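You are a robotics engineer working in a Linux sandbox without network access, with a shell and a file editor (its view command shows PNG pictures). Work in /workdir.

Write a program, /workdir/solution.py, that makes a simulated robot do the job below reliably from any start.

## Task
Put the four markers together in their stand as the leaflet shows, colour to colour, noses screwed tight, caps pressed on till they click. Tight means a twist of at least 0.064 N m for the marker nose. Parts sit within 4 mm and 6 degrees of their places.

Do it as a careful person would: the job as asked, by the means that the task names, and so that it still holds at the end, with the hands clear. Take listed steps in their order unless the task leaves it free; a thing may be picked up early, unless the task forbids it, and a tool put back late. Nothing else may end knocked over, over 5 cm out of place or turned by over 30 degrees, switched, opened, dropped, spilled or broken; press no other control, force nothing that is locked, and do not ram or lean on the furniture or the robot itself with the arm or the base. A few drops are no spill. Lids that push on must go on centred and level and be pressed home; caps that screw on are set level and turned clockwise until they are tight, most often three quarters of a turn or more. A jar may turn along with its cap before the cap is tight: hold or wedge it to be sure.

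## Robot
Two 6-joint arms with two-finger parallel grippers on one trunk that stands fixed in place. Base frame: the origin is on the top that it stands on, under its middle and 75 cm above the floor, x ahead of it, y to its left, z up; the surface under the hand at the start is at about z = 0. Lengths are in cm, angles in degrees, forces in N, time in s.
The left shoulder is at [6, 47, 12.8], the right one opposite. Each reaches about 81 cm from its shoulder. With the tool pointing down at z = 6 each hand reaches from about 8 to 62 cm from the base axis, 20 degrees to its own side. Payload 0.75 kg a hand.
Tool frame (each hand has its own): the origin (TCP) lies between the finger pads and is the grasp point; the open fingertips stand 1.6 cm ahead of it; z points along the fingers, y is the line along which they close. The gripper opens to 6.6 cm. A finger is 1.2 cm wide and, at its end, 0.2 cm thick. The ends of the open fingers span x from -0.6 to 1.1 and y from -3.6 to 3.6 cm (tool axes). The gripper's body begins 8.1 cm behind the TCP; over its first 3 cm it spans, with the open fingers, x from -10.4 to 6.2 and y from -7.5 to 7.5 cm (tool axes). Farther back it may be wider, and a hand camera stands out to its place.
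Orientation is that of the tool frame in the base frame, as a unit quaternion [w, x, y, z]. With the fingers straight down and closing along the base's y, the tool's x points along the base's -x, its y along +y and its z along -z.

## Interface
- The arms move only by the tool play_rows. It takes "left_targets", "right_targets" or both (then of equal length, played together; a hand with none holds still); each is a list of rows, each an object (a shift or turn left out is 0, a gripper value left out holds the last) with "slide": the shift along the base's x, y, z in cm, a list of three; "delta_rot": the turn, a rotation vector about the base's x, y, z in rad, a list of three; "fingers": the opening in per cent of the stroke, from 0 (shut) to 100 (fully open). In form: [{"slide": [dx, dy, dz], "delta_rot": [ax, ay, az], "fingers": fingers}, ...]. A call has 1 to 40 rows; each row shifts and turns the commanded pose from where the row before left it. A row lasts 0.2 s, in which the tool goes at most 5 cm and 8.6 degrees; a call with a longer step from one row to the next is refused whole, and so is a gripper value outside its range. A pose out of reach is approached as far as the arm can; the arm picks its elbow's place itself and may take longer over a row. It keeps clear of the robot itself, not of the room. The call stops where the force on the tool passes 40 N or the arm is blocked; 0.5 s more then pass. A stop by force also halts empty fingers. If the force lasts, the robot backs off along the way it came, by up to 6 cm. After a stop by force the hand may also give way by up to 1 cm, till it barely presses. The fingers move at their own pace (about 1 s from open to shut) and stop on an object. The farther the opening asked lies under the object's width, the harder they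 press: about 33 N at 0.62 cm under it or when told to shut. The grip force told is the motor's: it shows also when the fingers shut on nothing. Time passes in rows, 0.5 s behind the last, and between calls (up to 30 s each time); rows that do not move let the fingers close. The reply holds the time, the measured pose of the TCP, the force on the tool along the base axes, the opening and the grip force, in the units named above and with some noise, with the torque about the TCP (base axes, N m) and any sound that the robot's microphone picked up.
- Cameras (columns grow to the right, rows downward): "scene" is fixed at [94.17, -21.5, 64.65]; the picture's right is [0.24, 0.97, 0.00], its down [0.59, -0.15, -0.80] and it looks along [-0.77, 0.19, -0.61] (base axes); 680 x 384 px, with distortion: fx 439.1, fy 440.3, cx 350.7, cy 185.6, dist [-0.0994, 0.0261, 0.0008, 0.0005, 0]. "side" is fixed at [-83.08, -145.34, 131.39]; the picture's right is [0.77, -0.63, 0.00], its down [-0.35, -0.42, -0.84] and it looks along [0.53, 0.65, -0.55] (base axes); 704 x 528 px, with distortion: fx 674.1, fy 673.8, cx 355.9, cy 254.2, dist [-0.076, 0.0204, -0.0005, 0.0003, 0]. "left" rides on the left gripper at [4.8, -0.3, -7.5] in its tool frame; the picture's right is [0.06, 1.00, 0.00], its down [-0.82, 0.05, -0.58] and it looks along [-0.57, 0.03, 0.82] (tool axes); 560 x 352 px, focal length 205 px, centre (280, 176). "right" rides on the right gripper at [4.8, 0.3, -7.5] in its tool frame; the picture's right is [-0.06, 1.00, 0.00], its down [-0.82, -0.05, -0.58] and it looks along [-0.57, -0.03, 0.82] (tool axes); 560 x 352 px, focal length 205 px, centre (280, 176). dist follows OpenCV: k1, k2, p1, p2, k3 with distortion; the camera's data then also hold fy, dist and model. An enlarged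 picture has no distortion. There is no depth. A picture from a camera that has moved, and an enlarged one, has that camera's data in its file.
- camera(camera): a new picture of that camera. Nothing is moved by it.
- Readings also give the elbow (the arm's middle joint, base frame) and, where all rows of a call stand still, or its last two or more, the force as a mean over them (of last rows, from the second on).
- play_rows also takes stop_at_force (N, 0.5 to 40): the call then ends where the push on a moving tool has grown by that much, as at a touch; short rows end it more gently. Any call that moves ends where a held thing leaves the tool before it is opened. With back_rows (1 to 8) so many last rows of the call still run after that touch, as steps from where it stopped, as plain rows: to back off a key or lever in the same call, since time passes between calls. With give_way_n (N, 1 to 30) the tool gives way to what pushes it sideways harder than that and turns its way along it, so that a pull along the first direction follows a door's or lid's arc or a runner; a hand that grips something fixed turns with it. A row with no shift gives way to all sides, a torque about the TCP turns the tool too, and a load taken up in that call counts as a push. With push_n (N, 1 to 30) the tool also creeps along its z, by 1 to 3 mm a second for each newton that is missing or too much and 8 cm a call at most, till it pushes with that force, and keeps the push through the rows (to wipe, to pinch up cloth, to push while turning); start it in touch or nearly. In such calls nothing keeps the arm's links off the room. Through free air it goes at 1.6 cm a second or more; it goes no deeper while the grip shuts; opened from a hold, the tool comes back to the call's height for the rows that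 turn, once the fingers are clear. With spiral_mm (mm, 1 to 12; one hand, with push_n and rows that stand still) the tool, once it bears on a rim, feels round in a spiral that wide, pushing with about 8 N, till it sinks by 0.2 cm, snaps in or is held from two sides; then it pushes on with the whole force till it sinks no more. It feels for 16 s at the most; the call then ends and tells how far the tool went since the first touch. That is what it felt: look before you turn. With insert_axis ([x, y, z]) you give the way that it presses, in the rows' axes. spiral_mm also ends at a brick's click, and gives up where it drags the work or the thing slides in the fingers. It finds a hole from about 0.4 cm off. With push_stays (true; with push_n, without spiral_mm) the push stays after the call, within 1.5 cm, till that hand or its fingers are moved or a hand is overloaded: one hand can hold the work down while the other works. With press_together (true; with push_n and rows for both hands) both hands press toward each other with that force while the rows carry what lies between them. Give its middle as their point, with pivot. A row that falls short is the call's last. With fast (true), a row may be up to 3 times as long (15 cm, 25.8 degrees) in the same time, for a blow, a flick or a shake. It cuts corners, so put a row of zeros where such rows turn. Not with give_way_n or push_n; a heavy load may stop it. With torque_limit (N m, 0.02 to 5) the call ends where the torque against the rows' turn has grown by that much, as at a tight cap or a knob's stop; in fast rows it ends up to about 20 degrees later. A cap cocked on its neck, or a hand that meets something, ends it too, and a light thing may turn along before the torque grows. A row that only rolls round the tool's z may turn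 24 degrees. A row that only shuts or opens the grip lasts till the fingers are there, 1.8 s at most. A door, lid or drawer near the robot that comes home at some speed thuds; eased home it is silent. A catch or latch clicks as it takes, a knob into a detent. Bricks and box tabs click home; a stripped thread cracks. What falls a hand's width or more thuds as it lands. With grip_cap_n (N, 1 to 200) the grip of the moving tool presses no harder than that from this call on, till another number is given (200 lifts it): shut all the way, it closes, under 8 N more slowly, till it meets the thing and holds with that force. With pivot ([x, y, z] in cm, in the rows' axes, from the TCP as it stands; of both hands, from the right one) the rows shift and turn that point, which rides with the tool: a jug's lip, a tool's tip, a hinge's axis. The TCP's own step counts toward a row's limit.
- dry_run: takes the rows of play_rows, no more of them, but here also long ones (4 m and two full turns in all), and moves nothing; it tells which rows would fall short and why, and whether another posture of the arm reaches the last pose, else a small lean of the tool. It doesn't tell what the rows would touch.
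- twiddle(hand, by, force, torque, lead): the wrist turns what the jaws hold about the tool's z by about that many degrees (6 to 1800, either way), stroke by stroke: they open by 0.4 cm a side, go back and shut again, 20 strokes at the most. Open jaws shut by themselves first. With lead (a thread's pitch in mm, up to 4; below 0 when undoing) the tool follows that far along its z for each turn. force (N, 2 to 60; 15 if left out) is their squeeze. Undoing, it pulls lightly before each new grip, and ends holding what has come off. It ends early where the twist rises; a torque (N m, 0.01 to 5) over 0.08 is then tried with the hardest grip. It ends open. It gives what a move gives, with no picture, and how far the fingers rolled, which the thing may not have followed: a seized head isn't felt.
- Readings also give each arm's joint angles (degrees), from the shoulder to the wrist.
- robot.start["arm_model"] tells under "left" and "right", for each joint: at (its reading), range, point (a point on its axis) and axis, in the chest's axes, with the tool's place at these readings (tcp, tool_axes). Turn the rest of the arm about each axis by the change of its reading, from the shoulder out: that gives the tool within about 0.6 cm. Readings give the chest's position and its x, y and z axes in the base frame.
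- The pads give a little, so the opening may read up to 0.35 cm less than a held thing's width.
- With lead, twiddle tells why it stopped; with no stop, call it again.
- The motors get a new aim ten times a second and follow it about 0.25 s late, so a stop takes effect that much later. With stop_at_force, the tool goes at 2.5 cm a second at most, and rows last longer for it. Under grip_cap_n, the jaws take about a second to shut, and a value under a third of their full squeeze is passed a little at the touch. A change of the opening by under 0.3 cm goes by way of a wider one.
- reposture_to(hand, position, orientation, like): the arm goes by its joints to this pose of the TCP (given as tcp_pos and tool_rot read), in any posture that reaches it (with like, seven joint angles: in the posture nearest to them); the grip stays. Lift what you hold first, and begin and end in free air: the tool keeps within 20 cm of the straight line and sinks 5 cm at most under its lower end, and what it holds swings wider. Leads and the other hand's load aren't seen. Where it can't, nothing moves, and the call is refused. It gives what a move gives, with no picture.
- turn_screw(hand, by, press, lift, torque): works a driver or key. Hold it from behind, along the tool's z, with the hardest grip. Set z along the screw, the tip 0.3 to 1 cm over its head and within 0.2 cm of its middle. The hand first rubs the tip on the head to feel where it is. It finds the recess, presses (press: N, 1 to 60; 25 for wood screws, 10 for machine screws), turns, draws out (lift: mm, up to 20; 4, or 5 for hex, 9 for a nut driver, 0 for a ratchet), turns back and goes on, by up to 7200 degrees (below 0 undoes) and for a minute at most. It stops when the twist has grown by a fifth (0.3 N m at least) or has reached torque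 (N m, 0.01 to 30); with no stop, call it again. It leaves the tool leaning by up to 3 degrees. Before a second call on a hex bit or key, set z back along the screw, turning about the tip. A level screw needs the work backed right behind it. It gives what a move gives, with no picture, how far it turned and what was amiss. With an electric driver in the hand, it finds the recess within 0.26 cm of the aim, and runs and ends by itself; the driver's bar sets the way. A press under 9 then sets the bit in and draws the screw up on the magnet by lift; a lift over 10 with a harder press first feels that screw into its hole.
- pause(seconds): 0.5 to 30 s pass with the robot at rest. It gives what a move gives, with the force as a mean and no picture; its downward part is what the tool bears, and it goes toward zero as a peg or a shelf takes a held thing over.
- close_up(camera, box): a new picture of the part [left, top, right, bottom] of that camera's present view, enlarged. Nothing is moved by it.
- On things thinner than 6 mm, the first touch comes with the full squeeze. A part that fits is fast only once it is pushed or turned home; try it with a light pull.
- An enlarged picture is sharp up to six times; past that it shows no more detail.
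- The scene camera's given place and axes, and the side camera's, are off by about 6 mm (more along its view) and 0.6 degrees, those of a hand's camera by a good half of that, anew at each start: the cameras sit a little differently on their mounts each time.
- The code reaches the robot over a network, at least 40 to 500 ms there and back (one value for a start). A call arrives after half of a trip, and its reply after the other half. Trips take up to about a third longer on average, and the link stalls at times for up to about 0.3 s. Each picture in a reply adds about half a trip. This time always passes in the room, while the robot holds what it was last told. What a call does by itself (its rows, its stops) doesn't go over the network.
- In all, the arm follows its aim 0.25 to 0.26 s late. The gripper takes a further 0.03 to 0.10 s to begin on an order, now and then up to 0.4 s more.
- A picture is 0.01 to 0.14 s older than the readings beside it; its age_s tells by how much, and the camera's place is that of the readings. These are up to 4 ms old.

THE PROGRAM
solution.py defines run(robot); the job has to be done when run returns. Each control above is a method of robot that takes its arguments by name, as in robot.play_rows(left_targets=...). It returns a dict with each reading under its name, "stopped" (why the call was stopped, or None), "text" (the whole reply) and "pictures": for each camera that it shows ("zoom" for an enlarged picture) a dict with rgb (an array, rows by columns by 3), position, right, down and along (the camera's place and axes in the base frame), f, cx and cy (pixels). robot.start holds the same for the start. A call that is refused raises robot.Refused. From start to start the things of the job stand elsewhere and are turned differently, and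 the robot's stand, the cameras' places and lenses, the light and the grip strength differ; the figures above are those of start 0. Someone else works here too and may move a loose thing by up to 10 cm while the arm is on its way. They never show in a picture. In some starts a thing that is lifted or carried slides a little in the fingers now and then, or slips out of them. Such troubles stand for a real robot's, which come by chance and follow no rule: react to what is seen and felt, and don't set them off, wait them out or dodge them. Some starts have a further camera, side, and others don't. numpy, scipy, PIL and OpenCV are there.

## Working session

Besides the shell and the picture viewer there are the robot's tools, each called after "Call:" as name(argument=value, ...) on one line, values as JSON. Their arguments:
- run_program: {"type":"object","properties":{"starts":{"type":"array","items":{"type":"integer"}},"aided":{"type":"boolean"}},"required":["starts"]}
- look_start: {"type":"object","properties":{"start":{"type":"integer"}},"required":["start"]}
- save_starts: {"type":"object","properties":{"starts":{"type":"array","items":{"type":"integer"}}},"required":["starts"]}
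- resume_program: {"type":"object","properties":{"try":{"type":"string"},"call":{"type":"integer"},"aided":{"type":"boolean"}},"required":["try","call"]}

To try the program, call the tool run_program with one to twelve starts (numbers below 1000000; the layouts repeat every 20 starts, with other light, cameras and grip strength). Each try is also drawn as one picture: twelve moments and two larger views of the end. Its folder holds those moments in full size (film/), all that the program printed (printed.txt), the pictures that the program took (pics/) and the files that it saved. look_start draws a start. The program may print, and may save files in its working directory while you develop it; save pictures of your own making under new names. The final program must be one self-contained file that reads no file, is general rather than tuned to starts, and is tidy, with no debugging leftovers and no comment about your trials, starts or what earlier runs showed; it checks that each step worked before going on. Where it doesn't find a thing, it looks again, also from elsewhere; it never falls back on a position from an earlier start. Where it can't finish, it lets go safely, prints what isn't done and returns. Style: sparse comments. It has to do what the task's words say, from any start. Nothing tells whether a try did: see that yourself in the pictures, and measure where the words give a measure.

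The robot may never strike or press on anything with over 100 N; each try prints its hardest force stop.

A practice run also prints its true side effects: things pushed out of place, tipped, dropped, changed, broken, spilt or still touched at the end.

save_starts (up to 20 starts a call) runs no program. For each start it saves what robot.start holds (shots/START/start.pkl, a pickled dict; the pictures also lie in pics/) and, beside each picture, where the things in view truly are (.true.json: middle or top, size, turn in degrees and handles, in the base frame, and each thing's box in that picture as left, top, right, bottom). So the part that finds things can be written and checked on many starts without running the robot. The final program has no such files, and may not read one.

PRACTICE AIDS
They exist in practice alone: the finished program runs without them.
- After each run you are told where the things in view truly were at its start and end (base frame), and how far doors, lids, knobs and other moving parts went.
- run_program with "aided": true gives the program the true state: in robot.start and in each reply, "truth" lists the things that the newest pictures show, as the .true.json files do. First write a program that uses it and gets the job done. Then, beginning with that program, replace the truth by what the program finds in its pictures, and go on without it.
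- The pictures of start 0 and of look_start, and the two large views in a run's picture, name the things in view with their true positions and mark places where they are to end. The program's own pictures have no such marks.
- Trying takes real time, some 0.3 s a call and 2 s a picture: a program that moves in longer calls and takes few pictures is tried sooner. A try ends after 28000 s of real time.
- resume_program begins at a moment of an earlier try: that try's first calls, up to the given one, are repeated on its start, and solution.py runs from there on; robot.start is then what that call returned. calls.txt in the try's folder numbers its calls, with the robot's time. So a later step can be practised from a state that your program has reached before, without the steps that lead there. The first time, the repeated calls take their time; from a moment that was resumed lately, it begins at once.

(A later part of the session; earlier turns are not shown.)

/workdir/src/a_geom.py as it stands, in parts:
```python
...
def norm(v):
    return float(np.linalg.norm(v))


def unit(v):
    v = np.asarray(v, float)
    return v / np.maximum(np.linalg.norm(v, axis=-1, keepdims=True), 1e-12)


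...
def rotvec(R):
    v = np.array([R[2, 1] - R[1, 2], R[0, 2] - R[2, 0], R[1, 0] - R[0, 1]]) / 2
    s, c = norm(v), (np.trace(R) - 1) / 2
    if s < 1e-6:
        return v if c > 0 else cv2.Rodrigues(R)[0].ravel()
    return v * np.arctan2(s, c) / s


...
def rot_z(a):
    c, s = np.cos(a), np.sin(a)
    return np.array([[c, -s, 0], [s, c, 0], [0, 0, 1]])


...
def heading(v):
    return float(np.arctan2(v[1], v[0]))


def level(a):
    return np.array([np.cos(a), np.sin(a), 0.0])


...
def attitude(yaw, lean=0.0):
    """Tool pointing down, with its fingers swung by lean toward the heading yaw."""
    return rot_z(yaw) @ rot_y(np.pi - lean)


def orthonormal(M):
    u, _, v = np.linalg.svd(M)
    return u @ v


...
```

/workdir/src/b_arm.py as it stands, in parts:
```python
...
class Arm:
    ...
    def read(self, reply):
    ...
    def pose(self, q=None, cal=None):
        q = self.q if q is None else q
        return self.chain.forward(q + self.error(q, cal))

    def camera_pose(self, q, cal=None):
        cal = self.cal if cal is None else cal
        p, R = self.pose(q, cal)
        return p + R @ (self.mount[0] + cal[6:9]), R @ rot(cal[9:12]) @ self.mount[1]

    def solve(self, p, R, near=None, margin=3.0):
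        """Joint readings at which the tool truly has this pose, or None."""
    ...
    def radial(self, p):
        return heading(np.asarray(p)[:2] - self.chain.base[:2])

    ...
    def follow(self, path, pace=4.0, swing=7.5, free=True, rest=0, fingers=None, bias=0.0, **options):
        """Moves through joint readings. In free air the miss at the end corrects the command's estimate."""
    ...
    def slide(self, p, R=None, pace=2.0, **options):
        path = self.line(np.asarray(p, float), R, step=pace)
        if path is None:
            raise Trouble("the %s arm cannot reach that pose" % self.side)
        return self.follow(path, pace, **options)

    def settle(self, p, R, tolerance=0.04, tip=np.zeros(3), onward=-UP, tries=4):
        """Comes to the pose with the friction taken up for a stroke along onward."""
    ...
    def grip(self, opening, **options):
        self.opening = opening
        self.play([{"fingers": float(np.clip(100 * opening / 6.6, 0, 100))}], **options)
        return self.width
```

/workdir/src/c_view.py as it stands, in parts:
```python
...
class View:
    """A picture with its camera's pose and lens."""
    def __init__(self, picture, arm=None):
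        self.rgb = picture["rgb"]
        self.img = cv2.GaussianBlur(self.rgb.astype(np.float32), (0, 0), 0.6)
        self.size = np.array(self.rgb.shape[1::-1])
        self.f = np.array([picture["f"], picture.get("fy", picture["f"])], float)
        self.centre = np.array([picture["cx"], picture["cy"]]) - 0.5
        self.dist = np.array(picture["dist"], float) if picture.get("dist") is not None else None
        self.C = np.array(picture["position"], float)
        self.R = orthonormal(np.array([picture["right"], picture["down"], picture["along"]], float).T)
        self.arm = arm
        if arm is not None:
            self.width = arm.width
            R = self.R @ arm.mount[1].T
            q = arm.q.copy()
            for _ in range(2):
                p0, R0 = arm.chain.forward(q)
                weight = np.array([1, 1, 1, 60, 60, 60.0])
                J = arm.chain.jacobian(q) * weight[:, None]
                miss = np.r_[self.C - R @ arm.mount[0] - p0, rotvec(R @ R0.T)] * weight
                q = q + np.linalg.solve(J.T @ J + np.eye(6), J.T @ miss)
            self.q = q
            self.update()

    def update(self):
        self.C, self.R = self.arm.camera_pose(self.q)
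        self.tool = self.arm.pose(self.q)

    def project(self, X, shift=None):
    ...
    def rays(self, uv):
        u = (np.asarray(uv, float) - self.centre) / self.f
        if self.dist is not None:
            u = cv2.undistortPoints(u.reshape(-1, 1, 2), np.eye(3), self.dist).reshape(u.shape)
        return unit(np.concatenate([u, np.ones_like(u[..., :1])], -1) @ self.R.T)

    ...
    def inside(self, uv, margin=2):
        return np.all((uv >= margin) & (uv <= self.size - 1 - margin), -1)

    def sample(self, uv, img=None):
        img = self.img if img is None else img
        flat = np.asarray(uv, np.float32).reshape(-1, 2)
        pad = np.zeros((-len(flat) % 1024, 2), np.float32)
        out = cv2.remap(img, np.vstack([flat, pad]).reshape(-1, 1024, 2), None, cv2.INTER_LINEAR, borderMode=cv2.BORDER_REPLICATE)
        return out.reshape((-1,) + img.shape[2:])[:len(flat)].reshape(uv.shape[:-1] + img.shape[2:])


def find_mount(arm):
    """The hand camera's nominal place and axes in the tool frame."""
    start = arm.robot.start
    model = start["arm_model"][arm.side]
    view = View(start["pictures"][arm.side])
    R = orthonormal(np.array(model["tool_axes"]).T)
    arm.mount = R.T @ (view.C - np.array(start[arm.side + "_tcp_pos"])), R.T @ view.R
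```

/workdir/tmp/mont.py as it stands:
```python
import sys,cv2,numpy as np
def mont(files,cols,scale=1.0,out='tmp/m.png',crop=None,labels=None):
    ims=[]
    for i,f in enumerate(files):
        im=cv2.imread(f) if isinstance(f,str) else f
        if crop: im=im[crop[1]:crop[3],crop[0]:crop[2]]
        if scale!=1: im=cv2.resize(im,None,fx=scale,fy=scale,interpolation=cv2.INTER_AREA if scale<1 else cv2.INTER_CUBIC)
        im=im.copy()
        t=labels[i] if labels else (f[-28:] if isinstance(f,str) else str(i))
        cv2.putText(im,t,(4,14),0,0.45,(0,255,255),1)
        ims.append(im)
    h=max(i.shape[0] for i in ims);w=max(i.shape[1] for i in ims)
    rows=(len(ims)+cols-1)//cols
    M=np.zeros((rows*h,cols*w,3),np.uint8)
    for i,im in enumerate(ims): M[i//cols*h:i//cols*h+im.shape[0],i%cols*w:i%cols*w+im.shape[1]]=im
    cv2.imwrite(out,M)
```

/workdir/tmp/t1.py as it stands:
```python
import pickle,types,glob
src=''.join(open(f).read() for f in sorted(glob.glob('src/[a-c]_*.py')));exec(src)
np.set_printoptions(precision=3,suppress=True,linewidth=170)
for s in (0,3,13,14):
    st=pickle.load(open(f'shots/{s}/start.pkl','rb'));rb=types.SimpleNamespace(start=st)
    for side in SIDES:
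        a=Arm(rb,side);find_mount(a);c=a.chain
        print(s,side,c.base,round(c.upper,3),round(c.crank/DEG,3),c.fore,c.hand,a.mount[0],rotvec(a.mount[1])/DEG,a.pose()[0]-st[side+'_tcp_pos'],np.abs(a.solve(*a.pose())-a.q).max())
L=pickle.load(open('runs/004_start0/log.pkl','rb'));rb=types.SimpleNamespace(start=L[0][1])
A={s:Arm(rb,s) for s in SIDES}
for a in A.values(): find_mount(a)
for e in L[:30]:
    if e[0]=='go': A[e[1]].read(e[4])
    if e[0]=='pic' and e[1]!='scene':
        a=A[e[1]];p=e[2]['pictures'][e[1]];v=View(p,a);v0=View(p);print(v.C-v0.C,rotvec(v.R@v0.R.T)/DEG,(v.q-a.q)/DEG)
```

```bash
cd /workdir; sed -i 's/,np.abs(a.solve(\*a.pose())-a.q).max())/,a.q\/DEG)/' tmp/t1.py; python3 tmp/t1.py | tail -n +5
```

```text
13 left [ 6.  47.  12.8] 30.586 11.227 30.0 20.0 [ 4.713 -0.384 -7.506] [-28.034 -26.4    83.649] [-0.011 -0.003 -0.006] [ 25.864  -3.011  81.357  -0.021 102.277  25.8  ]
13 right [  6.  -47.   12.8] 30.585 11.233 30.0 20.0 [ 4.789  0.228 -7.46 ] [-26.808 -28.491  90.222] [ 0.002 -0.007 -0.002] [ 64.24   48.093  14.388   0.113 118.585  64.   ]
14 left [ 6.  47.  12.8] 30.589 11.222 30.0 20.0 [ 4.895 -0.321 -7.492] [-28.122 -26.462  83.712] [-0.01   0.004 -0.011] [  1.316  -5.928  86.434   0.11  100.273   1.3  ]
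14 right [  6.  -47.   12.8] 30.591 11.22 30.0 20.0 [ 4.865  0.319 -7.484] [-26.915 -28.532  90.3  ] [-0.003  0.01  -0.007] [ 63.749  41.038  27.582   0.082 112.122  63.6  ]
[ 0.002 -0.004  0.003] [ 0.001  0.001 -0.   ] [-0.011 -0.496  0.886  0.013 -0.388  0.09 ]
[-0.  0. -0.] [-0. -0. -0.] [ 0.023  0.001 -0.025 -0.058  0.027  0.076]
[ 0. -0.  0.] [0. 0. 0.] [-0.028 -0.281  0.438  0.049 -0.118  0.013]
[ 0. -0.  0.] [0. 0. 0.] [-0.094 -0.207  0.215  0.044  0.049 -0.001]
[-0.  0. -0.] [-0. -0. -0.] [-0.006  0.189 -0.356 -0.033  0.18  -0.01 ]
[ 0. -0.  0.] [ 0.  0. -0.] [-0.018 -0.118  0.151  0.04  -0.015  0.118]
[ 0. -0.  0.] [0. 0. 0.] [-0.11  -0.183  0.241 -0.026  0.005 -0.061]
[ 0. -0.  0.] [-0.  0. -0.] [ 0.05  -0.059  0.036 -0.038  0.011  0.132]
[ 0. -0.  0.] [0. 0. 0.] [-0.135 -0.223  0.358  0.07  -0.087 -0.085]
[-0. -0. -0.] [ 0. -0.  0.] [-0.146 -0.196  0.174  0.078  0.038 -0.075]
[ 0. -0.  0.] [0. 0. 0.] [-0.031 -0.195  0.252  0.011 -0.001  0.044]
[ 0. -0.  0.] [0. 0. 0.] [-0.052 -0.204  0.301  0.009 -0.022  0.003]
[-0.  0. -0.] [-0. -0. -0.] [ 0.008  0.094 -0.113 -0.06   0.013  0.015]
```

```bash
cd /workdir; cat > tmp/t1.py <<'E'
import pickle,types,glob
src=''.join(open(f).read() for f in sorted(glob.glob('src/[a-c]_*.py')));exec(src)
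np.set_printoptions(precision=3,suppress=True,linewidth=170)
L=pickle.load(open('runs/004_start0/log.pkl','rb'));rb=types.SimpleNamespace(start=L[0][1])
A={s:Arm(rb,s) for s in SIDES}
for a in A.values(): find_mount(a)
print(A['left'].mount[0])
for e in L[:24]:
    if e[0]=='go': A[e[1]].read(e[4]);r=e[4]
    if e[0]=='pic' and e[1]!='scene':
        a=A[e[1]];p=e[2]['pictures'][e[1]];v0=View(p);R=v0.R@a.mount[1].T
        print(R.T@(v0.C-r[e[1]+'_tcp_pos']),v0.C-R@a.mount[0]-r[e[1]+'_tcp_pos'],rotvec(R@a.pose()[1].T)/DEG,r['chest position'])
E
python3 tmp/t1.py
```

```text
[ 4.754 -0.212 -7.476]
[ 4.812 -0.203 -7.504] [-0.028  0.05   0.031] [-0.004  0.01   0.1  ] [-0.0, -0.01, 12.79]
[ 4.749 -0.199 -7.483] [0.004 0.013 0.007] [ 0.021 -0.055  0.049] [-0.0, -0.01, 12.79]
[ 4.874 -0.245 -7.477] [-0.049  0.114  0.01 ] [0.015 0.059 0.028] [-0.0, -0.01, 12.79]
[ 4.869 -0.262 -7.513] [-0.019  0.126  0.03 ] [0.024 0.068 0.094] [-0.0, -0.01, 12.79]
[ 4.741 -0.264 -7.492] [ 0.032 -0.043  0.017] [ 0.02  -0.022  0.023] [-0.0, -0.01, 12.79]
[ 4.82  -0.201 -7.482] [-0.034  0.058  0.002] [-0.007  0.049  0.144] [-0.0, -0.01, 12.79]
[ 4.878 -0.295 -7.478] [ 0.021  0.148 -0.003] [0.064 0.009 0.05 ] [-0.0, -0.01, 12.79]
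[ 4.794 -0.22  -7.492] [-0.037  0.019  0.015] [ 0.003 -0.038  0.077] [-0.0, -0.01, 12.79]
[ 4.877 -0.258 -7.475] [ 0.005  0.131 -0.005] [-0.009  0.082  0.038] [-0.0, -0.01, 12.79]
[ 4.869 -0.246 -7.514] [0.002 0.118 0.045] [-0.04   0.074  0.085] [-0.0, -0.01, 12.79]
```

```bash
cd /workdir; cat > tmp/t1.py <<'E'
import pickle,types,glob
src=''.join(open(f).read() for f in sorted(glob.glob('src/[a-c]_*.py')));exec(src)
np.set_printoptions(precision=3,suppress=True,linewidth=170)
M=[]
for s in range(20):
    st=pickle.load(open(f'shots/{s}/start.pkl','rb'));rb=types.SimpleNamespace(start=st)
    row=[]
    for side in SIDES:
        a=Arm(rb,side);find_mount(a);row+=list(a.mount[0])+list(rotvec(a.mount[1])/DEG)
    M.append(row)
M=np.array(M);print(M.mean(0),M.std(0));print(np.corrcoef(M[:,0],M[:,6])[0,1],np.corrcoef(M[:,1],M[:,7])[0,1])
E
python3 tmp/t1.py
```

```text
[  4.79   -0.304  -7.488 -28.089 -26.457  83.627   4.805   0.274  -7.473 -26.877 -28.542  90.21 ] [0.075 0.07  0.031 0.032 0.046 0.055 0.039 0.045 0.019 0.041 0.048 0.055]
0.7515735370503029 0.7303735786616607
```

```bash
cd /workdir; python3 - <<'E'
s=open('src/c_view.py').read()
s=s.replace("miss = np.r_[self.C - R @ arm.mount[0] - p0,","miss = np.r_[self.C - arm.mount[2] - R @ arm.mount[0] - p0,")
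s=s[:s.index("def find_mount")]+'''def find_mount(arm):
    """The hand camera's nominal place and axes in the tool frame, and the constant shift of its reported place."""
    start = arm.robot.start
    view = View(start["pictures"][arm.side])
    R = orthonormal(np.array(start["arm_model"][arm.side]["tool_axes"]).T)
    place = np.array([4.8, 0.29 * arm.chain.sign, -7.48])
    arm.mount = place, R.T @ view.R, view.C - np.array(start[arm.side + "_tcp_pos"]) - R @ place
'''
open('src/c_view.py','w').write(s)
E
cat > src/d_fit.py <<'E'


# ---------------------------------------------------------------- fitting outlines to pictures

def stiffness(shift, turn, frame=np.eye(3)):
    """Information matrix of a pose from its spreads (cm, degrees) along the axes of frame."""
    W = np.zeros((6, 6))
    W[:3, :3] = frame @ np.diag(np.broadcast_to(shift, 3) ** -2.0) @ frame.T
    W[3:, 3:] = frame @ np.diag((np.broadcast_to(turn, 3) * DEG) ** -2.0) @ frame.T
    return W


class Stand:
    TOP, PITCH, ASIDE, RING, HALF = 3.7, 6.6, 0.6, 2.16, (13.5, 4.0)

    def __init__(self, xy, yaw):
        self.o, self.R = np.array([xy[0], xy[1], self.TOP]), rot_z(yaw)

    def socket(self, i):
        return self.o + self.R @ [(i - 1.5) * self.PITCH, self.ASIDE, 0]

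    def circle(self, i, r, n=24):
        a = np.arange(n) * 2 * np.pi / n
        return self.socket(i) + r * np.c_[np.cos(a), np.sin(a), 0 * a] @ self.R.T

    def outline(self, view):
        """Edge points, their tangents, outward directions and the expected step in brightness outward."""
        P, N, step = [], [], []
        for i in range(4):
            ring = self.circle(i, self.RING, 40)
            P.append(ring)
            N.append(unit(ring - self.socket(i)))
            step.append(np.ones(40))
        for k, n in ((0, 16), (1, 50)):
            for s in (-1, 1):
                along = np.linspace(-0.95, 0.95, n)[:, None] * self.HALF[1 - k] * self.R[:, 1 - k]
                P.append(self.o + s * self.HALF[k] * self.R[:, k] + along)
                N.append(np.tile(s * self.R[:, k], (n, 1)))
                step.append(np.zeros(n))
        P, N = np.vstack(P), np.vstack(N)
        return P, np.cross(self.R[:, 2], N), N, np.concatenate(step)

    def hides(self, view, P):
        return np.zeros(len(P), bool)


def finger_mask(view, uv):
    if view.arm is None:
        return np.zeros(len(uv), bool)
    d = view.rays(uv) @ view.tool[1]
    eye = (view.C - view.tool[0]) @ view.tool[1]
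    hit = np.zeros(len(uv), bool)
    for x in (-0.6, 0.0, 0.6, 1.2, 2.0):
        t = (x - eye[0]) / np.minimum(d[:, 0], -1e-3)
        y, z = eye[1] + t * d[:, 1], eye[2] + t * d[:, 2]
        back = 1.75 - z
        inner = np.abs(y) - view.width / 2
        hit |= (back > 0) & (abs(x) < 0.7 + 0.25 * back) & (inner > -0.15) & (inner < 0.5 + 0.9 * back)
    return hit


def find_edges(view, uv, normal, step, reach):
    """Offsets along the normals to the likeliest edges, their strengths and the sign of their step in brightness."""
    s = np.arange(-reach - 1.5, reach + 1.6, 0.5)
    side = normal[:, ::-1] * [1, -1]
    line = uv[:, None] + s[None, :, None] * normal[:, None]
    v = sum(view.sample(line + k * side[:, None]) for k in (-1, 0, 1)) / 3
    d = v[:, 2:] - v[:, :-2]
    grey = d.mean(-1)
    g = np.sqrt(grey ** 2 + 3 * ((d - grey[..., None]) ** 2).mean(-1))
    dark = v.min(-1)
    wrong = step[:, None] * (dark[:, 2:] - dark[:, :-2]) < 0
    s = s[1:-1]
    peak = np.zeros(g.shape, bool)
    peak[:, 1:-1] = (g[:, 1:-1] >= g[:, :-2]) & (g[:, 1:-1] >= g[:, 2:])
    score = np.sqrt(g) * np.exp(-0.5 * (s / (0.8 * reach)) ** 2) * peak * ~wrong
    i, j = np.arange(len(uv)), np.clip(score.argmax(1), 1, len(s) - 2)
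    a, b, c = g[i, j - 1], g[i, j], g[i, j + 1]
    offset = s[j] + np.clip(0.25 * (a - c) / np.minimum(a - 2 * b + c, -1e-6), -0.25, 0.25)
    return offset, np.where(score[i, j] > 0, b, 0), np.sign(grey[i, j])


def refine(views, bodies, reaches=(5, 3.5, 2.5, 2, 2), others=()):
    """Fits bodies and cameras, each given as (thing, stiffness or None to hold it), to the edges in the views.

    Returns the share of each body's outline that was matched, its count of points and the information matrix."""
    things = [(b, W, "o") for b, W in bodies] + [(v, W, "C") for v, W in views]
    n = 6 * len(things) + len(views)
    prior = np.eye(n) * 1e12
    for k, (_, W, _) in enumerate(things):
        if W is not None:
            prior[6 * k:6 * k + 6, 6 * k:6 * k + 6] = W
    prior[-len(views):, -len(views):] = np.eye(len(views)) / 0.2 ** 2
    moved = np.zeros(n)
    screens = [b for b, _ in bodies] + list(others)
    for reach in reaches:
        A, y, strength, owner = [np.zeros((0, n))], [np.zeros(0)], [np.zeros(0)], [np.zeros(0, int)]
        for j, (view, _) in enumerate(views):
            for k, (body, _) in enumerate(bodies):
                P, T, N, step = body.outline(view)
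                uv = view.project(P)
                keep = view.inside(uv, 3) & ((P - view.C) @ view.R[:, 2] > 1)
                P, T, N, step, uv = P[keep], T[keep], N[keep], step[keep], uv[keep]
                keep = ~finger_mask(view, uv)
                for screen in screens:
                    keep &= ~screen.hides(view, P) if screen is not body else True
                if not keep.any():
                    continue
                P, T, N, step, uv = P[keep], T[keep], N[keep], step[keep], uv[keep]
                D = np.stack([view.project(P + 1e-3 * e) - uv for e in np.eye(3)], -1) / 1e-3
                normal = unit(np.einsum("nij,nj->ni", D, T))[:, ::-1] * [1, -1]
                normal *= np.where(np.einsum("ni,nij,nj->n", normal, D, N) < 0, -1, 1)[:, None]
                offset, g, sign = find_edges(view, uv, normal, step, reach)
                G = np.einsum("ni,nij->nj", normal, D)
                J = np.zeros((len(P), n))
                c = 6 * (len(bodies) + j)
                J[:, 6 * k:6 * k + 6] = np.hstack([G, np.cross(P - body.o, G)])
                J[:, c:c + 6] = -np.hstack([G, np.cross(P - view.C, G)])
                J[:, j - len(views)] = sign
                A.append(J)
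                y.append(offset - sign * moved[j - len(views)])
                strength.append(g)
                owner.append(np.full(len(P), k))
        A, y, strength, owner = np.vstack(A), np.concatenate(y), np.concatenate(strength), np.concatenate(owner)
        trust = np.clip(strength / 6 - 0.2, 0, 1) / (0.25 * reach) ** 2
        x = np.zeros(n)
        for scale in (0.6, 0.4, 0.25, 0.2, 0.2):
            w = trust / (1 + ((y - A @ x) / (scale * reach)) ** 2) ** 2
            H = A.T @ (A * w[:, None])
            x = np.linalg.solve(H + prior, A.T @ (w * y) - prior @ moved)
        moved += x
        for k, (thing, W, name) in enumerate(things):
            if W is not None:
                setattr(thing, name, getattr(thing, name) + x[6 * k:6 * k + 3])
                thing.R = rot(x[6 * k + 3:6 * k + 6]) @ thing.R
    good = (np.abs(y - A @ x) < 0.4 * reaches[-1]) & (strength > 2.5)
    counts = [int((owner == k).sum()) for k in range(len(bodies))]
    return [good[owner == k].sum() / max(c, 1) for k, c in enumerate(counts)], counts, H


def ring_contrast(view, stand, shifts):
    """For each shift of the camera: how much darker the rings are than the top around them."""
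    inner = np.vstack([stand.circle(i, 1.8, 16) for i in range(4)])
    outer = np.vstack([stand.circle(i, 2.65, 16) for i in range(4)])
    uv = np.array([view.project(np.array([inner, outer]), s) for s in shifts])
    dark = view.sample(uv, view.img.min(-1))
    a, b = dark[:, 0], dark[:, 1]
    seen = view.inside(uv).all(1) & (a > 0.3 * np.percentile(a, 75))
    return (np.clip((b - a) / (a + b + 20), -0.2, 0.2) * view.inside(uv).all(1) * (seen | (a < b))).sum(1)


def sight_stand(view, stand, spread, others=()):
    """Finds the camera's pose against the stand; returns it with its information matrix, or None."""
    kept = view.C, view.R
    grid = np.arange(-spread, spread + 0.1, 1.0) * DEG
    turns = np.arange(-spread, spread + 0.1, 2.0) * DEG / 2
    shifts = np.array([[0, 0, 0, x, y, z] for x in grid for y in grid for z in turns])
    view.R = rot(shifts[np.argmax(ring_contrast(view, stand, shifts) - 3 * np.linalg.norm(shifts, axis=1)), 3:]) @ view.R
    zoom = view.f[0] / 205 if view.arm else 1
    share, count, H = refine([(view, stiffness(1.5, 4))], [(stand, None)], (6 * zoom, 5 * zoom, 4, 3, 2, 2, 2), others)
    found = view.C - stand.o, view.R
    view.C, view.R = kept
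    if share[0] < 0.6 or share[0] * count[0] < 100:
        return None
    H = H[6:, 6:]
    H = H[:6, :6] - np.outer(H[:6, 6], H[:6, 6]) / (H[6, 6] + 25)
    cover = np.linalg.inv(H + stiffness(3, 8)) + np.diag([0.015] * 3 + [0.04 * DEG] * 3) ** 2
    root = np.linalg.inv(np.linalg.cholesky(cover))
    return view, stand.R.T @ found[0], stand.R.T @ found[1], root


def calibrate(arms, stand, sightings):
    """Joint offsets, camera mounts and the stand's pose that best explain the sightings of the stand."""
    spread = np.r_[np.array([2, 2, 2, 4, 3, 2]) * DEG, [0.3] * 3, [0.35 * DEG] * 3, np.array([0.01, 0.4, 0.4, 0.4, 0.6, 0.01]) * DEG]
    spread = np.r_[spread, spread, 3, 3, 5 * DEG]
    centre = np.r_[np.zeros(36), stand.o[:2], heading(stand.R[:, 0])]
    x = np.r_[arms["left"].cal, arms["right"].cal, centre[36:]]

    def misses(x, sighting):
        view, C, R, root = sighting
        k = 18 * SIDES.index(view.arm.side)
        at, axes = view.arm.camera_pose(view.q, x[k:k + 18])
        turn = rot_z(x[38])
        return root @ np.r_[turn @ C + [x[36], x[37], stand.TOP] - at, rotvec(turn @ R @ axes.T)]

    for scale in (1e3, 30, 10, 4, 4):
        H, b = np.diag(spread ** -2.0), (centre - x) / spread ** 2
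        for sighting in sightings:
            r = misses(x, sighting)
            J = np.zeros((6, 39))
            k = 18 * SIDES.index(sighting[0].arm.side)
            for i in list(range(k, k + 18)) + [36, 37, 38]:
                J[:, i] = (misses(x + 1e-5 * np.eye(39)[i], sighting) - r) / 1e-5
            w = 1 / (1 + (norm(r) / scale) ** 2)
            H, b = H + w * J.T @ J, b - w * J.T @ r
        x = x + np.linalg.solve(H, b)
    arms["left"].cal, arms["right"].cal = x[:18], x[18:36]
    stand.o, stand.R = np.array([x[36], x[37], stand.TOP]), rot_z(x[38])
    return [norm(misses(x, sighting)) for sighting in sightings]
E
cat > tmp/dev.py <<'E'
import pickle,types,glob,sys,time,json
sys.path.insert(0,'/workdir/tmp')
from mont import mont
for f in sorted(glob.glob('/workdir/src/[a-y]_*.py')): exec(compile(open(f).read(),f,'exec'))
np.set_printoptions(precision=2,suppress=True,linewidth=190)
def draw(view,bodies,scale=1,col=(0,255,255),gain=1.0):
    im=cv2.resize(np.clip(view.rgb[...,::-1]*gain,0,255).astype(np.uint8),None,fx=scale,fy=scale,interpolation=cv2.INTER_CUBIC)
    for b in bodies:
        P=b.outline(view)[0];uv=view.project(P);ok=view.inside(uv);P,uv=P[ok],uv[ok]
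        if not len(P): continue
        fm=finger_mask(view,uv)
        for o in bodies:
            if o is not b: fm|=o.hides(view,P)
        for u,m in zip(uv,fm): cv2.circle(im,tuple(int(x) for x in ((u+.5)*scale-.5).round()),1,(255,0,255) if m else col,-1)
    return im
E
cat > tmp/t2.py <<'E'
exec(open('tmp/dev.py').read())
for run in ['004_start0','004_start7','004_start5']:
    L=pickle.load(open(f'runs/{run}/log.pkl','rb'));rb=types.SimpleNamespace(start=L[0][1])
    A={s:Arm(rb,s) for s in SIDES}
    for a in A.values(): find_mount(a)
    t=[t for t in rb.start['truth'] if t['name']=='marker stand'][0]
    st=Stand(t['centre'],t['yaw']*DEG);V=[];t0=time.time()
    for e in L:
        if e[0]=='go': A[e[1]].read(e[4])
        if e[0]=='pic' and e[1]!='scene': V.append(View(e[2]['pictures'][e[1]],A[e[1]]))
    S=[sight_stand(v,st,8) for v in V];print(sum(s is None for s in S),time.time()-t0)
    r=calibrate(A,st,[s for s in S if s])
    for v in V:v.update()
    S=[sight_stand(v,st,1) for v in V];S=[s for s in S if s]
    r=calibrate(A,st,S);print(np.round(r,1),time.time()-t0)
    print(st.o,heading(st.R[:,0])/DEG,t['centre'],t['yaw'])
    def show():
        for a in A.values(): print(a.cal[:6]/DEG,a.cal[6:9],a.cal[9:12]/DEG,a.cal[12:]/DEG)
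    show();P0=[v.arm.pose(v.q) for v in V]
    calibrate(A,st,S[0::3]);show();P1=[v.arm.pose(v.q) for v in V]
    print('subset diff',np.abs([a[0]-b[0] for a,b in zip(P0,P1)]).max(0),np.abs([rotvec(a[1]@b[1].T)/DEG for a,b in zip(P0,P1)]).max(0))
E
python3 tmp/t2.py
```

```text
0 5.006757736206055
[1.4 2.8 2.2 1.4 1.9 2.8 2.  2.8 2.9 2.2 1.  2.7 3.4 2.4 1.5 2.  1.4 1.5 2.1 1.7 1.3 1.8 1.1 1.4 1.6 2.2 1.6 2.1] 8.561662673950195
[27.62  2.92  3.7 ] -93.63137509949728 [27.9, 2.9, 1.9] -94.0
[-0.26  0.21  0.1   0.46  1.14  2.06] [0.08 0.06 0.21] [-0.18  0.02 -0.07] [ 0.   -0.02 -0.08 -0.2  -0.07  0.  ]
[-0.43  0.21  0.05  1.26  0.54 -1.29] [ 0.12 -0.12  0.08] [-0.12 -0.2  -0.02] [ 0.   -0.15  0.09 -0.1  -0.05  0.  ]
[-0.41  0.28  0.01  0.48  1.1   2.05] [0.02 0.07 0.17] [-0.15  0.06 -0.07] [ 0.    0.01 -0.07 -0.06 -0.04  0.  ]
[-0.63  0.31  0.1   1.26  0.48 -1.65] [ 0.14 -0.12  0.03] [-0.09 -0.26 -0.04] [ 0.   -0.19  0.08 -0.   -0.    0.  ]
subset diff [0.18 0.08 0.07] [0.05 0.08 0.16]
0 4.969691276550293
[2.9 2.5 2.8 2.6 4.6 3.4 2.1 3.1 2.9 3.  1.9 2.8 2.6 3.3 5.  4.5 8.1 3.1 1.6 4.8 4.7 3.5 8.7 3.1 6.3 3.5 3.1 3.7] 8.18686819076538
[33.86 -3.83  3.7 ] -89.16322375240635 [33.9, -3.6, 1.9] -89.0
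[-1.36  0.04  0.18  4.14 -0.07 -1.31] [ 0.29  0.19 -0.19] [-0.1   0.25  0.02] [ 0.   -0.05  0.33 -0.15 -0.13  0.  ]
[ 2.38  1.93 -0.99 -6.44 -0.05  1.98] [-0.48 -0.22  0.47] [-0.29 -0.26  0.08] [ 0.   -0.29 -0.36 -0.12  0.28  0.  ]
[-1.15  0.42  0.19  4.11 -0.17 -1.15] [ 0.26  0.16 -0.25] [-0.14  0.26  0.02] [ 0.   -0.36  0.2  -0.   -0.03  0.  ]
[ 2.48  1.24 -0.6  -6.53 -0.28  2.18] [-0.51 -0.21  0.54] [-0.3  -0.12  0.09] [ 0.   -0.06  0.05  0.01 -0.06  0.  ]
subset diff [0.14 0.15 0.14] [0.07 0.16 0.13]
3 5.004417657852173
[1.8 2.2 1.9 1.9 2.2 1.8 1.5 1.9 1.6 1.6 2.2 3.  1.9 1.  1.4 1.4 1.6 1.  0.8 0.8 1.3 1.9 0.7 1.6 1.6 2.1 1.3] 8.946088790893555
[26.34 -4.24  3.7 ] -179.5968918295919 [27.3, -4.3, 1.9] -180.0
[-0.16 -0.17 -0.2  -0.42  4.03  0.92] [ 0.   -0.27 -0.01] [ 0.   -0.31  0.  ] [ 0.   -0.06 -0.06  0.07  0.12  0.  ]
[-0.45 -0.45  0.67  1.32  1.77  1.05] [-0.04 -0.16  0.61] [-0.17 -0.06  0.05] [ 0.   -0.01 -0.11  0.05  0.03  0.  ]
[-0.2  -0.12 -0.35 -0.43  4.02  1.08] [-0.06 -0.28  0.07] [ 0.03 -0.23 -0.  ] [ 0.   -0.13  0.01  0.07  0.04  0.  ]
[-0.58 -0.2   0.65  1.3   1.66  0.67] [ 0.02 -0.14  0.47] [-0.04 -0.18  0.04] [ 0.   -0.07 -0.03 -0.   -0.01  0.  ]
subset diff [0.14 0.03 0.18] [0.15 0.1  0.25]
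```

```bash
cd /workdir; cat > build.sh <<'E'
#!/bin/bash
cd /workdir; cat src/[a-y]_*.py ${1:-src/z_main.py} > solution.py; python3 -m py_compile solution.py
E
chmod +x build.sh; mkdir -p exp; cat > exp/common.py <<'E'

import pickle
np.set_printoptions(precision=2,suppress=True,linewidth=190)
class X:
    def __init__(s,robot):
        s.robot=robot;s.A={k:Arm(robot,k) for k in SIDES};s.L,s.R=s.A['left'],s.A['right'];s.log=[]
        for a in s.A.values(): find_mount(a)
        s.truth=robot.start.get('truth')
    def go(s,a,p,yaw,lean=0,**kw):
        q=a.solve(np.array(p,float),attitude(yaw*DEG,lean*DEG),None)
        assert q is not None,(a.side,p,yaw,lean)
        if not a.follow([q],**kw): print('STOP',a.stopped)
    def pic(s,a,tag,at=None,zoom=1):
        if zoom==1: r=s.robot.camera(camera=a.side);p=r['pictures'][a.side]
        else:
            C,R=a.camera_pose(a.q);Y=(np.array(at)-C)@R;u=Y[:2]/Y[2]*205.3+[280,176]
            h=np.array([280,176])/zoom;u=np.clip(u,h,np.array([560,352])-h)
            r=s.robot.close_up(camera=a.side,box=[int(v) for v in np.r_[u-h,u+h]]);p=r['pictures']['zoom']
        v=View(p,a);s.truth=r.get('truth');s.log.append(dict(tag=tag,pic=p,side=a.side,cal=a.cal.copy(),reply={k:b.reply for k,b in s.A.items()},cals={k:b.cal.copy() for k,b in s.A.items()},truth=s.truth))
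        return v
    def near(s,name,xy):
        T=[t for t in s.truth if t['name']==name];t=min(T,key=lambda t:norm(np.array(t['centre'][:2])-xy[:2]))
        return {k:t[k] for k in('centre','yaw','tilt')}
    def calib(s):
        t=[t for t in s.truth if t['name']=='marker stand'][0];s.st=st=Stand(t['centre'],t['yaw']*DEG);V=[]
        s.go(s.L,[22,34,28],-40);s.go(s.R,[22,-34,28],40)
        for a in (s.L,s.R):
            rad=a.radial(st.o)
            for dy,r,z in((-70,-7,19),(0,-9,17),(70,-7,19),(20,-14,26)):
                p=st.o+level(rad)*min(r,44-a.reach(st.o))-level(rad+dy*DEG)*2;p[2]=z
                s.go(a,p,rad/DEG+dy,0,rest=1);V.append(s.pic(a,'cal'))
            s.go(a,[22,-34*a.chain.sign,28],40*a.chain.sign)
        for spread in(8,1):
            S=[sight_stand(v,st,spread) for v in V];S=[x for x in S if x]
            r=calibrate(s.A,st,S)
            for v in V:v.update()
        print('cal',np.round(r,1),st.o,t['centre'])
        s.shift=st.o-[*t['centre'][:2],3.7]
    def tell(s,a,tag):
        r=a.reply;extra=[l for l in r['text'].split('\n') if not l.startswith(('left_','right_','chest','clock','left joints','right joints'))]
        print(tag,a.pose()[0],'F',a.force,'w',a.width,r[a.side+'_gripper_force'],'T',r[a.side+'_ft_torque'],extra)
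    def save(s): pickle.dump((s.robot.start,s.log,getattr(s,'st',None) and (s.st.o,s.st.R)),open('log.pkl','wb'))
E
cat > exp/e1.py <<'E'
def run(robot):
    x=X(robot)
    try: go(x)
    finally: x.save()
def go(x):
    x.calib();L,R,st=x.L,x.R,x.st
    hole=st.socket(0);print('hole',hole,st.socket(3))
    hole=st.socket(0) if st.socket(0)[1]>st.socket(3)[1] else st.socket(3)
    for name,xy,zg,zfoot,op in(('barrel',(36.9,29),8.6,.8,3.6),('cart',(31.1,22),10.8,.8,3.0)):
        p=np.array([*xy,0])+x.shift
        x.go(L,p+[0,0,19],0,fingers=op);x.pic(L,name+' above')
        print('settle',L.settle(p+[0,0,14],attitude(0)))
        x.pic(L,name+' hover',p+[0,0,10],2)
        L.slide(p+[0,0,zg],pace=1);x.tell(L,'down')
        L.grip(0,grip_cap_n=15);x.tell(L,'grip');z=L.pose()[0][2]-zfoot
        L.slide(p+[0,0,23],pace=2);x.tell(L,'up')
        x.go(L,[26,8,21],-55);x.pic(L,name+' held');c=L.pose()[0]
        x.go(R,c+[-7,-9,-2],52,50);x.pic(R,name+' side',c+[0,0,1.2-z/2],2);x.pic(R,name+' side top',c,5);x.pic(R,name+' side foot',c-[0,0,z],5)
        x.go(R,[20,-15,24],50,20)
        top=3.7 if name=='barrel' else 10.3
        x.go(L,[*hole[:2],top+z+2.5],-55);
        print('settle',L.settle(np.array([*hole[:2],top+z+1]),attitude(-55*DEG)))
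        x.pic(L,name+' over',hole,1.6);x.pic(R,name+' over',[*hole[:2],top],6)
        for k in range(5 if name=='barrel' else 7):
            L.slide(np.array([*hole[:2],top+z+1-(k+1)*(0.9 if name=='barrel' else 1.4)]),attitude(-55*DEG),pace=.5,free=False);x.tell(L,'in')
        x.pic(R,name+' in',[*hole[:2],8],3)
        L.grip(op);L.slide(L.pose()[0]+[0,0,6]);x.pic(L,name+' done',[*hole[:2],10],2)
        print(x.near('marker barrel',hole),x.near('ink cartridge',hole))
        x.go(L,[*hole[:2],22],-55)
    x.go(R,[20,-15,24],50,0)
    for name,xy,zg in(('nose',(19.5,8.6),2.2),):
        p=np.array([*xy,0])+x.shift
        x.go(L,p+[0,0,22],-130,fingers=4.5)
        print('settle',L.settle(p+[0,0,9],attitude(-130*DEG)))
        x.pic(L,name+' hover',p+[0,0,3],2)
        L.slide(p+[0,0,zg],pace=1);x.tell(L,'down')
        L.grip(0,grip_cap_n=15);x.tell(L,'grip');z=L.pose()[0][2]
        L.slide(p+[0,0,20],pace=2);x.tell(L,'up')
        x.go(L,[26,8,21],-55);x.pic(L,name+' held');c=L.pose()[0]
        x.go(R,c+[-7,-9,-2],52,60);x.pic(R,name+' side',c,3)
        x.go(R,[20,-15,24],50,20)
        top=10.2
        x.go(L,[*hole[:2],top+z+4.5],-55);x.pic(L,name+' over',[*hole[:2],12],1.6)
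        print('settle',L.settle(np.array([*hole[:2],top+z+2]),attitude(-55*DEG)))
        x.pic(L,name+' over',[*hole[:2],12],1.6)
        for k in range(6):
            L.slide(np.array([*hole[:2],top+z+2-(k+1)*.6]),attitude(-55*DEG),pace=.5,free=False);x.tell(L,'in')
        x.pic(R,name+' in',[*hole[:2],10],5);print(x.near('marker barrel',hole),x.near('marker nose',hole))
E
cat exp/common.py exp/e1.py > tmp/main.py; ./build.sh tmp/main.py
```

```text
(no output)
```

Call:
run_program(starts=[0], aided=true)

```text
start 0: the program ran to its end; ended at 156 s after 116 calls; force stops 0; side effects: pens red nose is still touched; picture: runs/006_start0/film.png
truly, at the start (base frame, cm): marker stand middle [27.9, 2.9, 1.9], turned -94.0 degrees; marker barrel middle [36.9, 29.0, 5.6], turned -90.0 degrees; ink cartridge middle [31.1, 22.0, 6.1], turned -90.0 degrees; marker barrel middle [25.3, 29.0, 5.6], turned -90.0 degrees; ink cartridge middle [42.7, 22.0, 6.1], turned -90.0 degrees; marker barrel middle [42.7, 29.0, 5.6], turned -90.0 degrees; ink cartridge middle [25.3, 22.0, 6.1], turned -90.0 degrees; marker barrel middle [31.1, 29.0, 5.6], turned -90.0 degrees; ink cartridge middle [36.9, 22.0, 6.1], turned -90.0 degrees; marker nose middle [20.1, -22.7, 3.0], turned -129.0 degrees; nib cap middle [18.1, -8.6, 2.0], turned -71.0 degrees; marker nose middle [19.5, 8.6, 3.0], turned 70.0 degrees; nib cap middle [41.3, -35.6, 2.0], turned -1.0 degrees; marker nose middle [46.6, -9.1, 3.0], turned -130.0 degrees; nib cap middle [14.2, -26.1, 2.0], turned -147.0 degrees; marker nose middle [29.4, -20.0, 3.8], turned -81.0 degrees
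truly, at the end (base frame, cm): marker stand middle [27.9, 2.9, 1.9], turned -94.0 degrees; marker barrel middle [15.8, 18.5, 1.1], turned -113.0 degrees; ink cartridge middle [29.1, 12.8, 6.0], turned -146.0 degrees; marker barrel middle [25.3, 29.0, 5.6], turned -90.0 degrees; ink cartridge middle [42.7, 22.0, 6.1], turned -90.0 degrees; marker barrel middle [42.7, 29.0, 5.6], turned -90.0 degrees; ink cartridge middle [25.3, 22.0, 6.1], turned -90.0 degrees; marker barrel middle [31.1, 29.0, 5.6], turned -90.0 degrees; ink cartridge middle [36.9, 22.0, 6.1], turned -90.0 degrees; marker nose middle [20.1, -22.7, 3.0], turned -129.0 degrees; nib cap middle [18.1, -8.6, 2.0], turned -71.0 degrees; marker nose middle [29.3, 12.7, 11.9], turned 145.0 degrees; nib cap middle [41.3, -35.6, 2.0], turned -1.0 degrees; marker nose middle [46.6, -9.1, 3.0], turned -130.0 degrees; nib cap middle [14.2, -26.1, 2.0], turned -147.0 degrees; marker nose middle [29.4, -20.0, 3.8], turned -81.0 degrees
[]
grip [36.77 29.06  8.48] F [ 1.1 -0.1  2.4] w 2.22 12.4 T [-0.06, 0.0, 0.02] []
up [37.02 29.06 23.24] F [-0.2 -0.8 -2.5] w 2.22 12.4 T [0.0, -0.08, 0.0] []
settle [-0.11  0.1  -0.11]
in [29.23 12.88 11.56] F [0.7 0.9 1.3] w 2.22 12.6 T [0.08, 0.08, 0.02] []
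in [29.32 12.6  11.31] F [ 0.4  0.  10.4] w 2.23 12.5 T [0.17, 0.01, 0.0] []
in [29.3  12.7  10.44] F [-0.4  0.1 10.1] w 2.22 13.8 T [0.19, 0.0, 0.0] []
in [29.4  12.68  9.49] F [-0.1  0.4 10. ] w 2.28 14.2 T [0.02, -0.14, 0.0] []
in [29.47 12.6   8.61] F [ 0.6 -0.5 11.9] w 2.26 14.3 T [0.22, -0.05, -0.02] []
{'centre': [15.8, 18.5, 1.1], 'yaw': -113.0, 'tilt': 90} {'centre': [31.1, 22.0, 6.1], 'yaw': -90.0, 'tilt': 0}
settle [ 0.01 -0.04  0.09]
down [30.96 22.14 10.81] F [0.1 0.1 2.5] w 2.99 0.0 T [0.11, 0.03, -0.04] []
grip [30.99 22.13 10.67] F [-0.2  0.   3.7] w 1.27 10.8 T [-0.07, -0.12, -0.03] []
up [31.19 21.84 23.13] F [ 0.9 -0.4 -1.4] w 1.22 15.8 T [-0.06, -0.07, -0.02] []
settle [-0.01  0.    0.05]
in [29.19 12.83 19.94] F [0.1 0.3 1.9] w 1.22 15.7 T [0.05, 0.05, -0.03] []
in [29.06 12.87 18.45] F [0.1 0.  1. ] w 1.22 15.6 T [0.1, 0.01, -0.01] []
in [29.08 12.88 17.08] F [-1.4  0.2  1.7] w 1.22 15.6 T [0.08, 0.05, -0.05] []
in [29.02 12.89 15.71] F [-0.2 -0.6  0.8] w 1.22 16.1 T [0.11, 0.02, -0.01] []
in [29.05 12.92 14.31] F [ 0.4 -1.4  2.5] w 1.22 14.6 T [0.1, 0.02, -0.02] []
in [29.02 12.96 12.84] F [ 0.5 -1.4  0.8] w 1.22 16.2 T [0.08, 0.06, 0.02] []
in [28.99 13.02 11.44] F [ 0.4 -0.6  2.3] w 1.22 15.7 T [0.1, 0.01, 0.0] []
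{'centre': [15.8, 18.5, 1.1], 'yaw': -113.0, 'tilt': 90} {'centre': [29.1, 12.8, 6.0], 'yaw': -146.0, 'tilt': 0}
settle [-0.    0.01  0.1 ]
down [19.45  8.73  2.2 ] F [ 0.8 -0.5  1.4] w 4.53 0.1 T [0.11, 0.04, -0.04] []
grip [19.3   8.78  2.  ] F [-0.2  0.8  0.1] w 2.54 12.4 T [-0.08, -0.06, -0.06] []
up [19.63  8.6  20.11] F [ 0.5 -0.1 -2.3] w 2.54 13.1 T [-0.1, -0.05, 0.0] []
settle [-0.02 -0.05  0.  ]
in [29.01 12.82 13.6 ] F [-0.2 -1.3  1.9] w 2.54 13.0 T [0.1, 0.02, 0.03] []
in [29.11 12.88 12.98] F [-0.5  0.5  1.3] w 2.54 12.3 T [0.05, 0.04, 0.03] []
in [29.08 12.92 12.42] F [ 0.7 -0.6  2.3] w 2.54 12.0 T [0.08, 0.08, 0.0] []
in [29.08 12.92 11.86] F [ 0.6 -0.6  2.1] w 2.54 12.8 T [0.08, 0.09, 0.01] []
in [29.07 12.96 11.28] F [0.2 0.2 1.3] w 2.54 12.5 T [0.05, 0.1, 0.0] []
in [29.1  12.88 10.83] F [0.9 0.3 5.1] w 2.54 13.0 T [0.06, 0.11, 0.03] []
{'centre': [15.8, 18.5, 1.1], 'yaw': -113.0, 'tilt': 90} {'centre': [29.3, 12.7, 11.9], 'yaw': 145.0, 'tilt': 0}
```

```bash
cd /workdir; d=$(ls -d runs/* | tail -1); head -c 4200 $d/printed.txt; tail -1 $d/calls.txt; cat > tmp/show.py <<'E'
import sys,pickle;sys.path.insert(0,'tmp')
from mont import *
s,log,st=pickle.load(open(sys.argv[1]+'/log.pkl','rb'))
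E=[(i,e) for i,e in enumerate(log) if e['tag']!='cal']
if len(sys.argv)>2: E=[(i,e) for i,e in E if eval(sys.argv[2])]
mont([np.clip(e['pic']['rgb'][...,::-1]*1.4,0,255).astype(np.uint8) for i,e in E],4 if len(E)>9 else 3,0.85 if len(E)>9 else 1,'tmp/m1.png',labels=[f"{i} {e['side']} {e['tag']}" for i,e in E])
E
python3 tmp/show.py $d
```

```text
cal [3.4 1.7 1.8 1.7 1.  1.5 1.6 1.1] [27.9   2.98  3.7 ] [27.9, 2.9, 1.9]
hole [29.15 12.82  3.7 ] [27.84 -6.94  3.7 ]
settle [-0.12 -0.03  0.08]
down [36.79 29.02  8.68] F [ 0.  -0.5  1. ] w 3.59 0.1 T [0.05, 0.05, 0.02] []
grip [36.77 29.06  8.48] F [ 1.1 -0.1  2.4] w 2.22 12.4 T [-0.06, 0.0, 0.02] []
up [37.02 29.06 23.24] F [-0.2 -0.8 -2.5] w 2.22 12.4 T [0.0, -0.08, 0.0] []
settle [-0.11  0.1  -0.11]
in [29.23 12.88 11.56] F [0.7 0.9 1.3] w 2.22 12.6 T [0.08, 0.08, 0.02] []
in [29.32 12.6  11.31] F [ 0.4  0.  10.4] w 2.23 12.5 T [0.17, 0.01, 0.0] []
in [29.3  12.7  10.44] F [-0.4  0.1 10.1] w 2.22 13.8 T [0.19, 0.0, 0.0] []
in [29.4  12.68  9.49] F [-0.1  0.4 10. ] w 2.28 14.2 T [0.02, -0.14, 0.0] []
in [29.47 12.6   8.61] F [ 0.6 -0.5 11.9] w 2.26 14.3 T [0.22, -0.05, -0.02] []
{'centre': [15.8, 18.5, 1.1], 'yaw': -113.0, 'tilt': 90} {'centre': [31.1, 22.0, 6.1], 'yaw': -90.0, 'tilt': 0}
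settle [ 0.01 -0.04  0.09]
down [30.96 22.14 10.81] F [0.1 0.1 2.5] w 2.99 0.0 T [0.11, 0.03, -0.04] []
grip [30.99 22.13 10.67] F [-0.2  0.   3.7] w 1.27 10.8 T [-0.07, -0.12, -0.03] []
up [31.19 21.84 23.13] F [ 0.9 -0.4 -1.4] w 1.22 15.8 T [-0.06, -0.07, -0.02] []
settle [-0.01  0.    0.05]
in [29.19 12.83 19.94] F [0.1 0.3 1.9] w 1.22 15.7 T [0.05, 0.05, -0.03] []
in [29.06 12.87 18.45] F [0.1 0.  1. ] w 1.22 15.6 T [0.1, 0.01, -0.01] []
in [29.08 12.88 17.08] F [-1.4  0.2  1.7] w 1.22 15.6 T [0.08, 0.05, -0.05] []
in [29.02 12.89 15.71] F [-0.2 -0.6  0.8] w 1.22 16.1 T [0.11, 0.02, -0.01] []
in [29.05 12.92 14.31] F [ 0.4 -1.4  2.5] w 1.22 14.6 T [0.1, 0.02, -0.02] []
in [29.02 12.96 12.84] F [ 0.5 -1.4  0.8] w 1.22 16.2 T [0.08, 0.06, 0.02] []
in [28.99 13.02 11.44] F [ 0.4 -0.6  2.3] w 1.22 15.7 T [0.1, 0.01, 0.0] []
{'centre': [15.8, 18.5, 1.1], 'yaw': -113.0, 'tilt': 90} {'centre': [29.1, 12.8, 6.0], 'yaw': -146.0, 'tilt': 0}
settle [-0.    0.01  0.1 ]
down [19.45  8.73  2.2 ] F [ 0.8 -0.5  1.4] w 4.53 0.1 T [0.11, 0.04, -0.04] []
grip [19.3   8.78  2.  ] F [-0.2  0.8  0.1] w 2.54 12.4 T [-0.08, -0.06, -0.06] []
up [19.63  8.6  20.11] F [ 0.5 -0.1 -2.3] w 2.54 13.1 T [-0.1, -0.05, 0.0] []
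settle [-0.02 -0.05  0.  ]
in [29.01 12.82 13.6 ] F [-0.2 -1.3  1.9] w 2.54 13.0 T [0.1, 0.02, 0.03] []
in [29.11 12.88 12.98] F [-0.5  0.5  1.3] w 2.54 12.3 T [0.05, 0.04, 0.03] []
in [29.08 12.92 12.42] F [ 0.7 -0.6  2.3] w 2.54 12.0 T [0.08, 0.08, 0.0] []
in [29.08 12.92 11.86] F [ 0.6 -0.6  2.1] w 2.54 12.8 T [0.08, 0.09, 0.01] []
in [29.07 12.96 11.28] F [0.2 0.2 1.3] w 2.54 12.5 T [0.05, 0.1, 0.0] []
in [29.1  12.88 10.83] F [0.9 0.3 5.1] w 2.54 13.0 T [0.06, 0.11, 0.03] []
{'centre': [15.8, 18.5, 1.1], 'yaw': -113.0, 'tilt': 90} {'centre': [29.3, 12.7, 11.9], 'yaw': 145.0, 'tilt': 0}
116 155.4 s close_up
```

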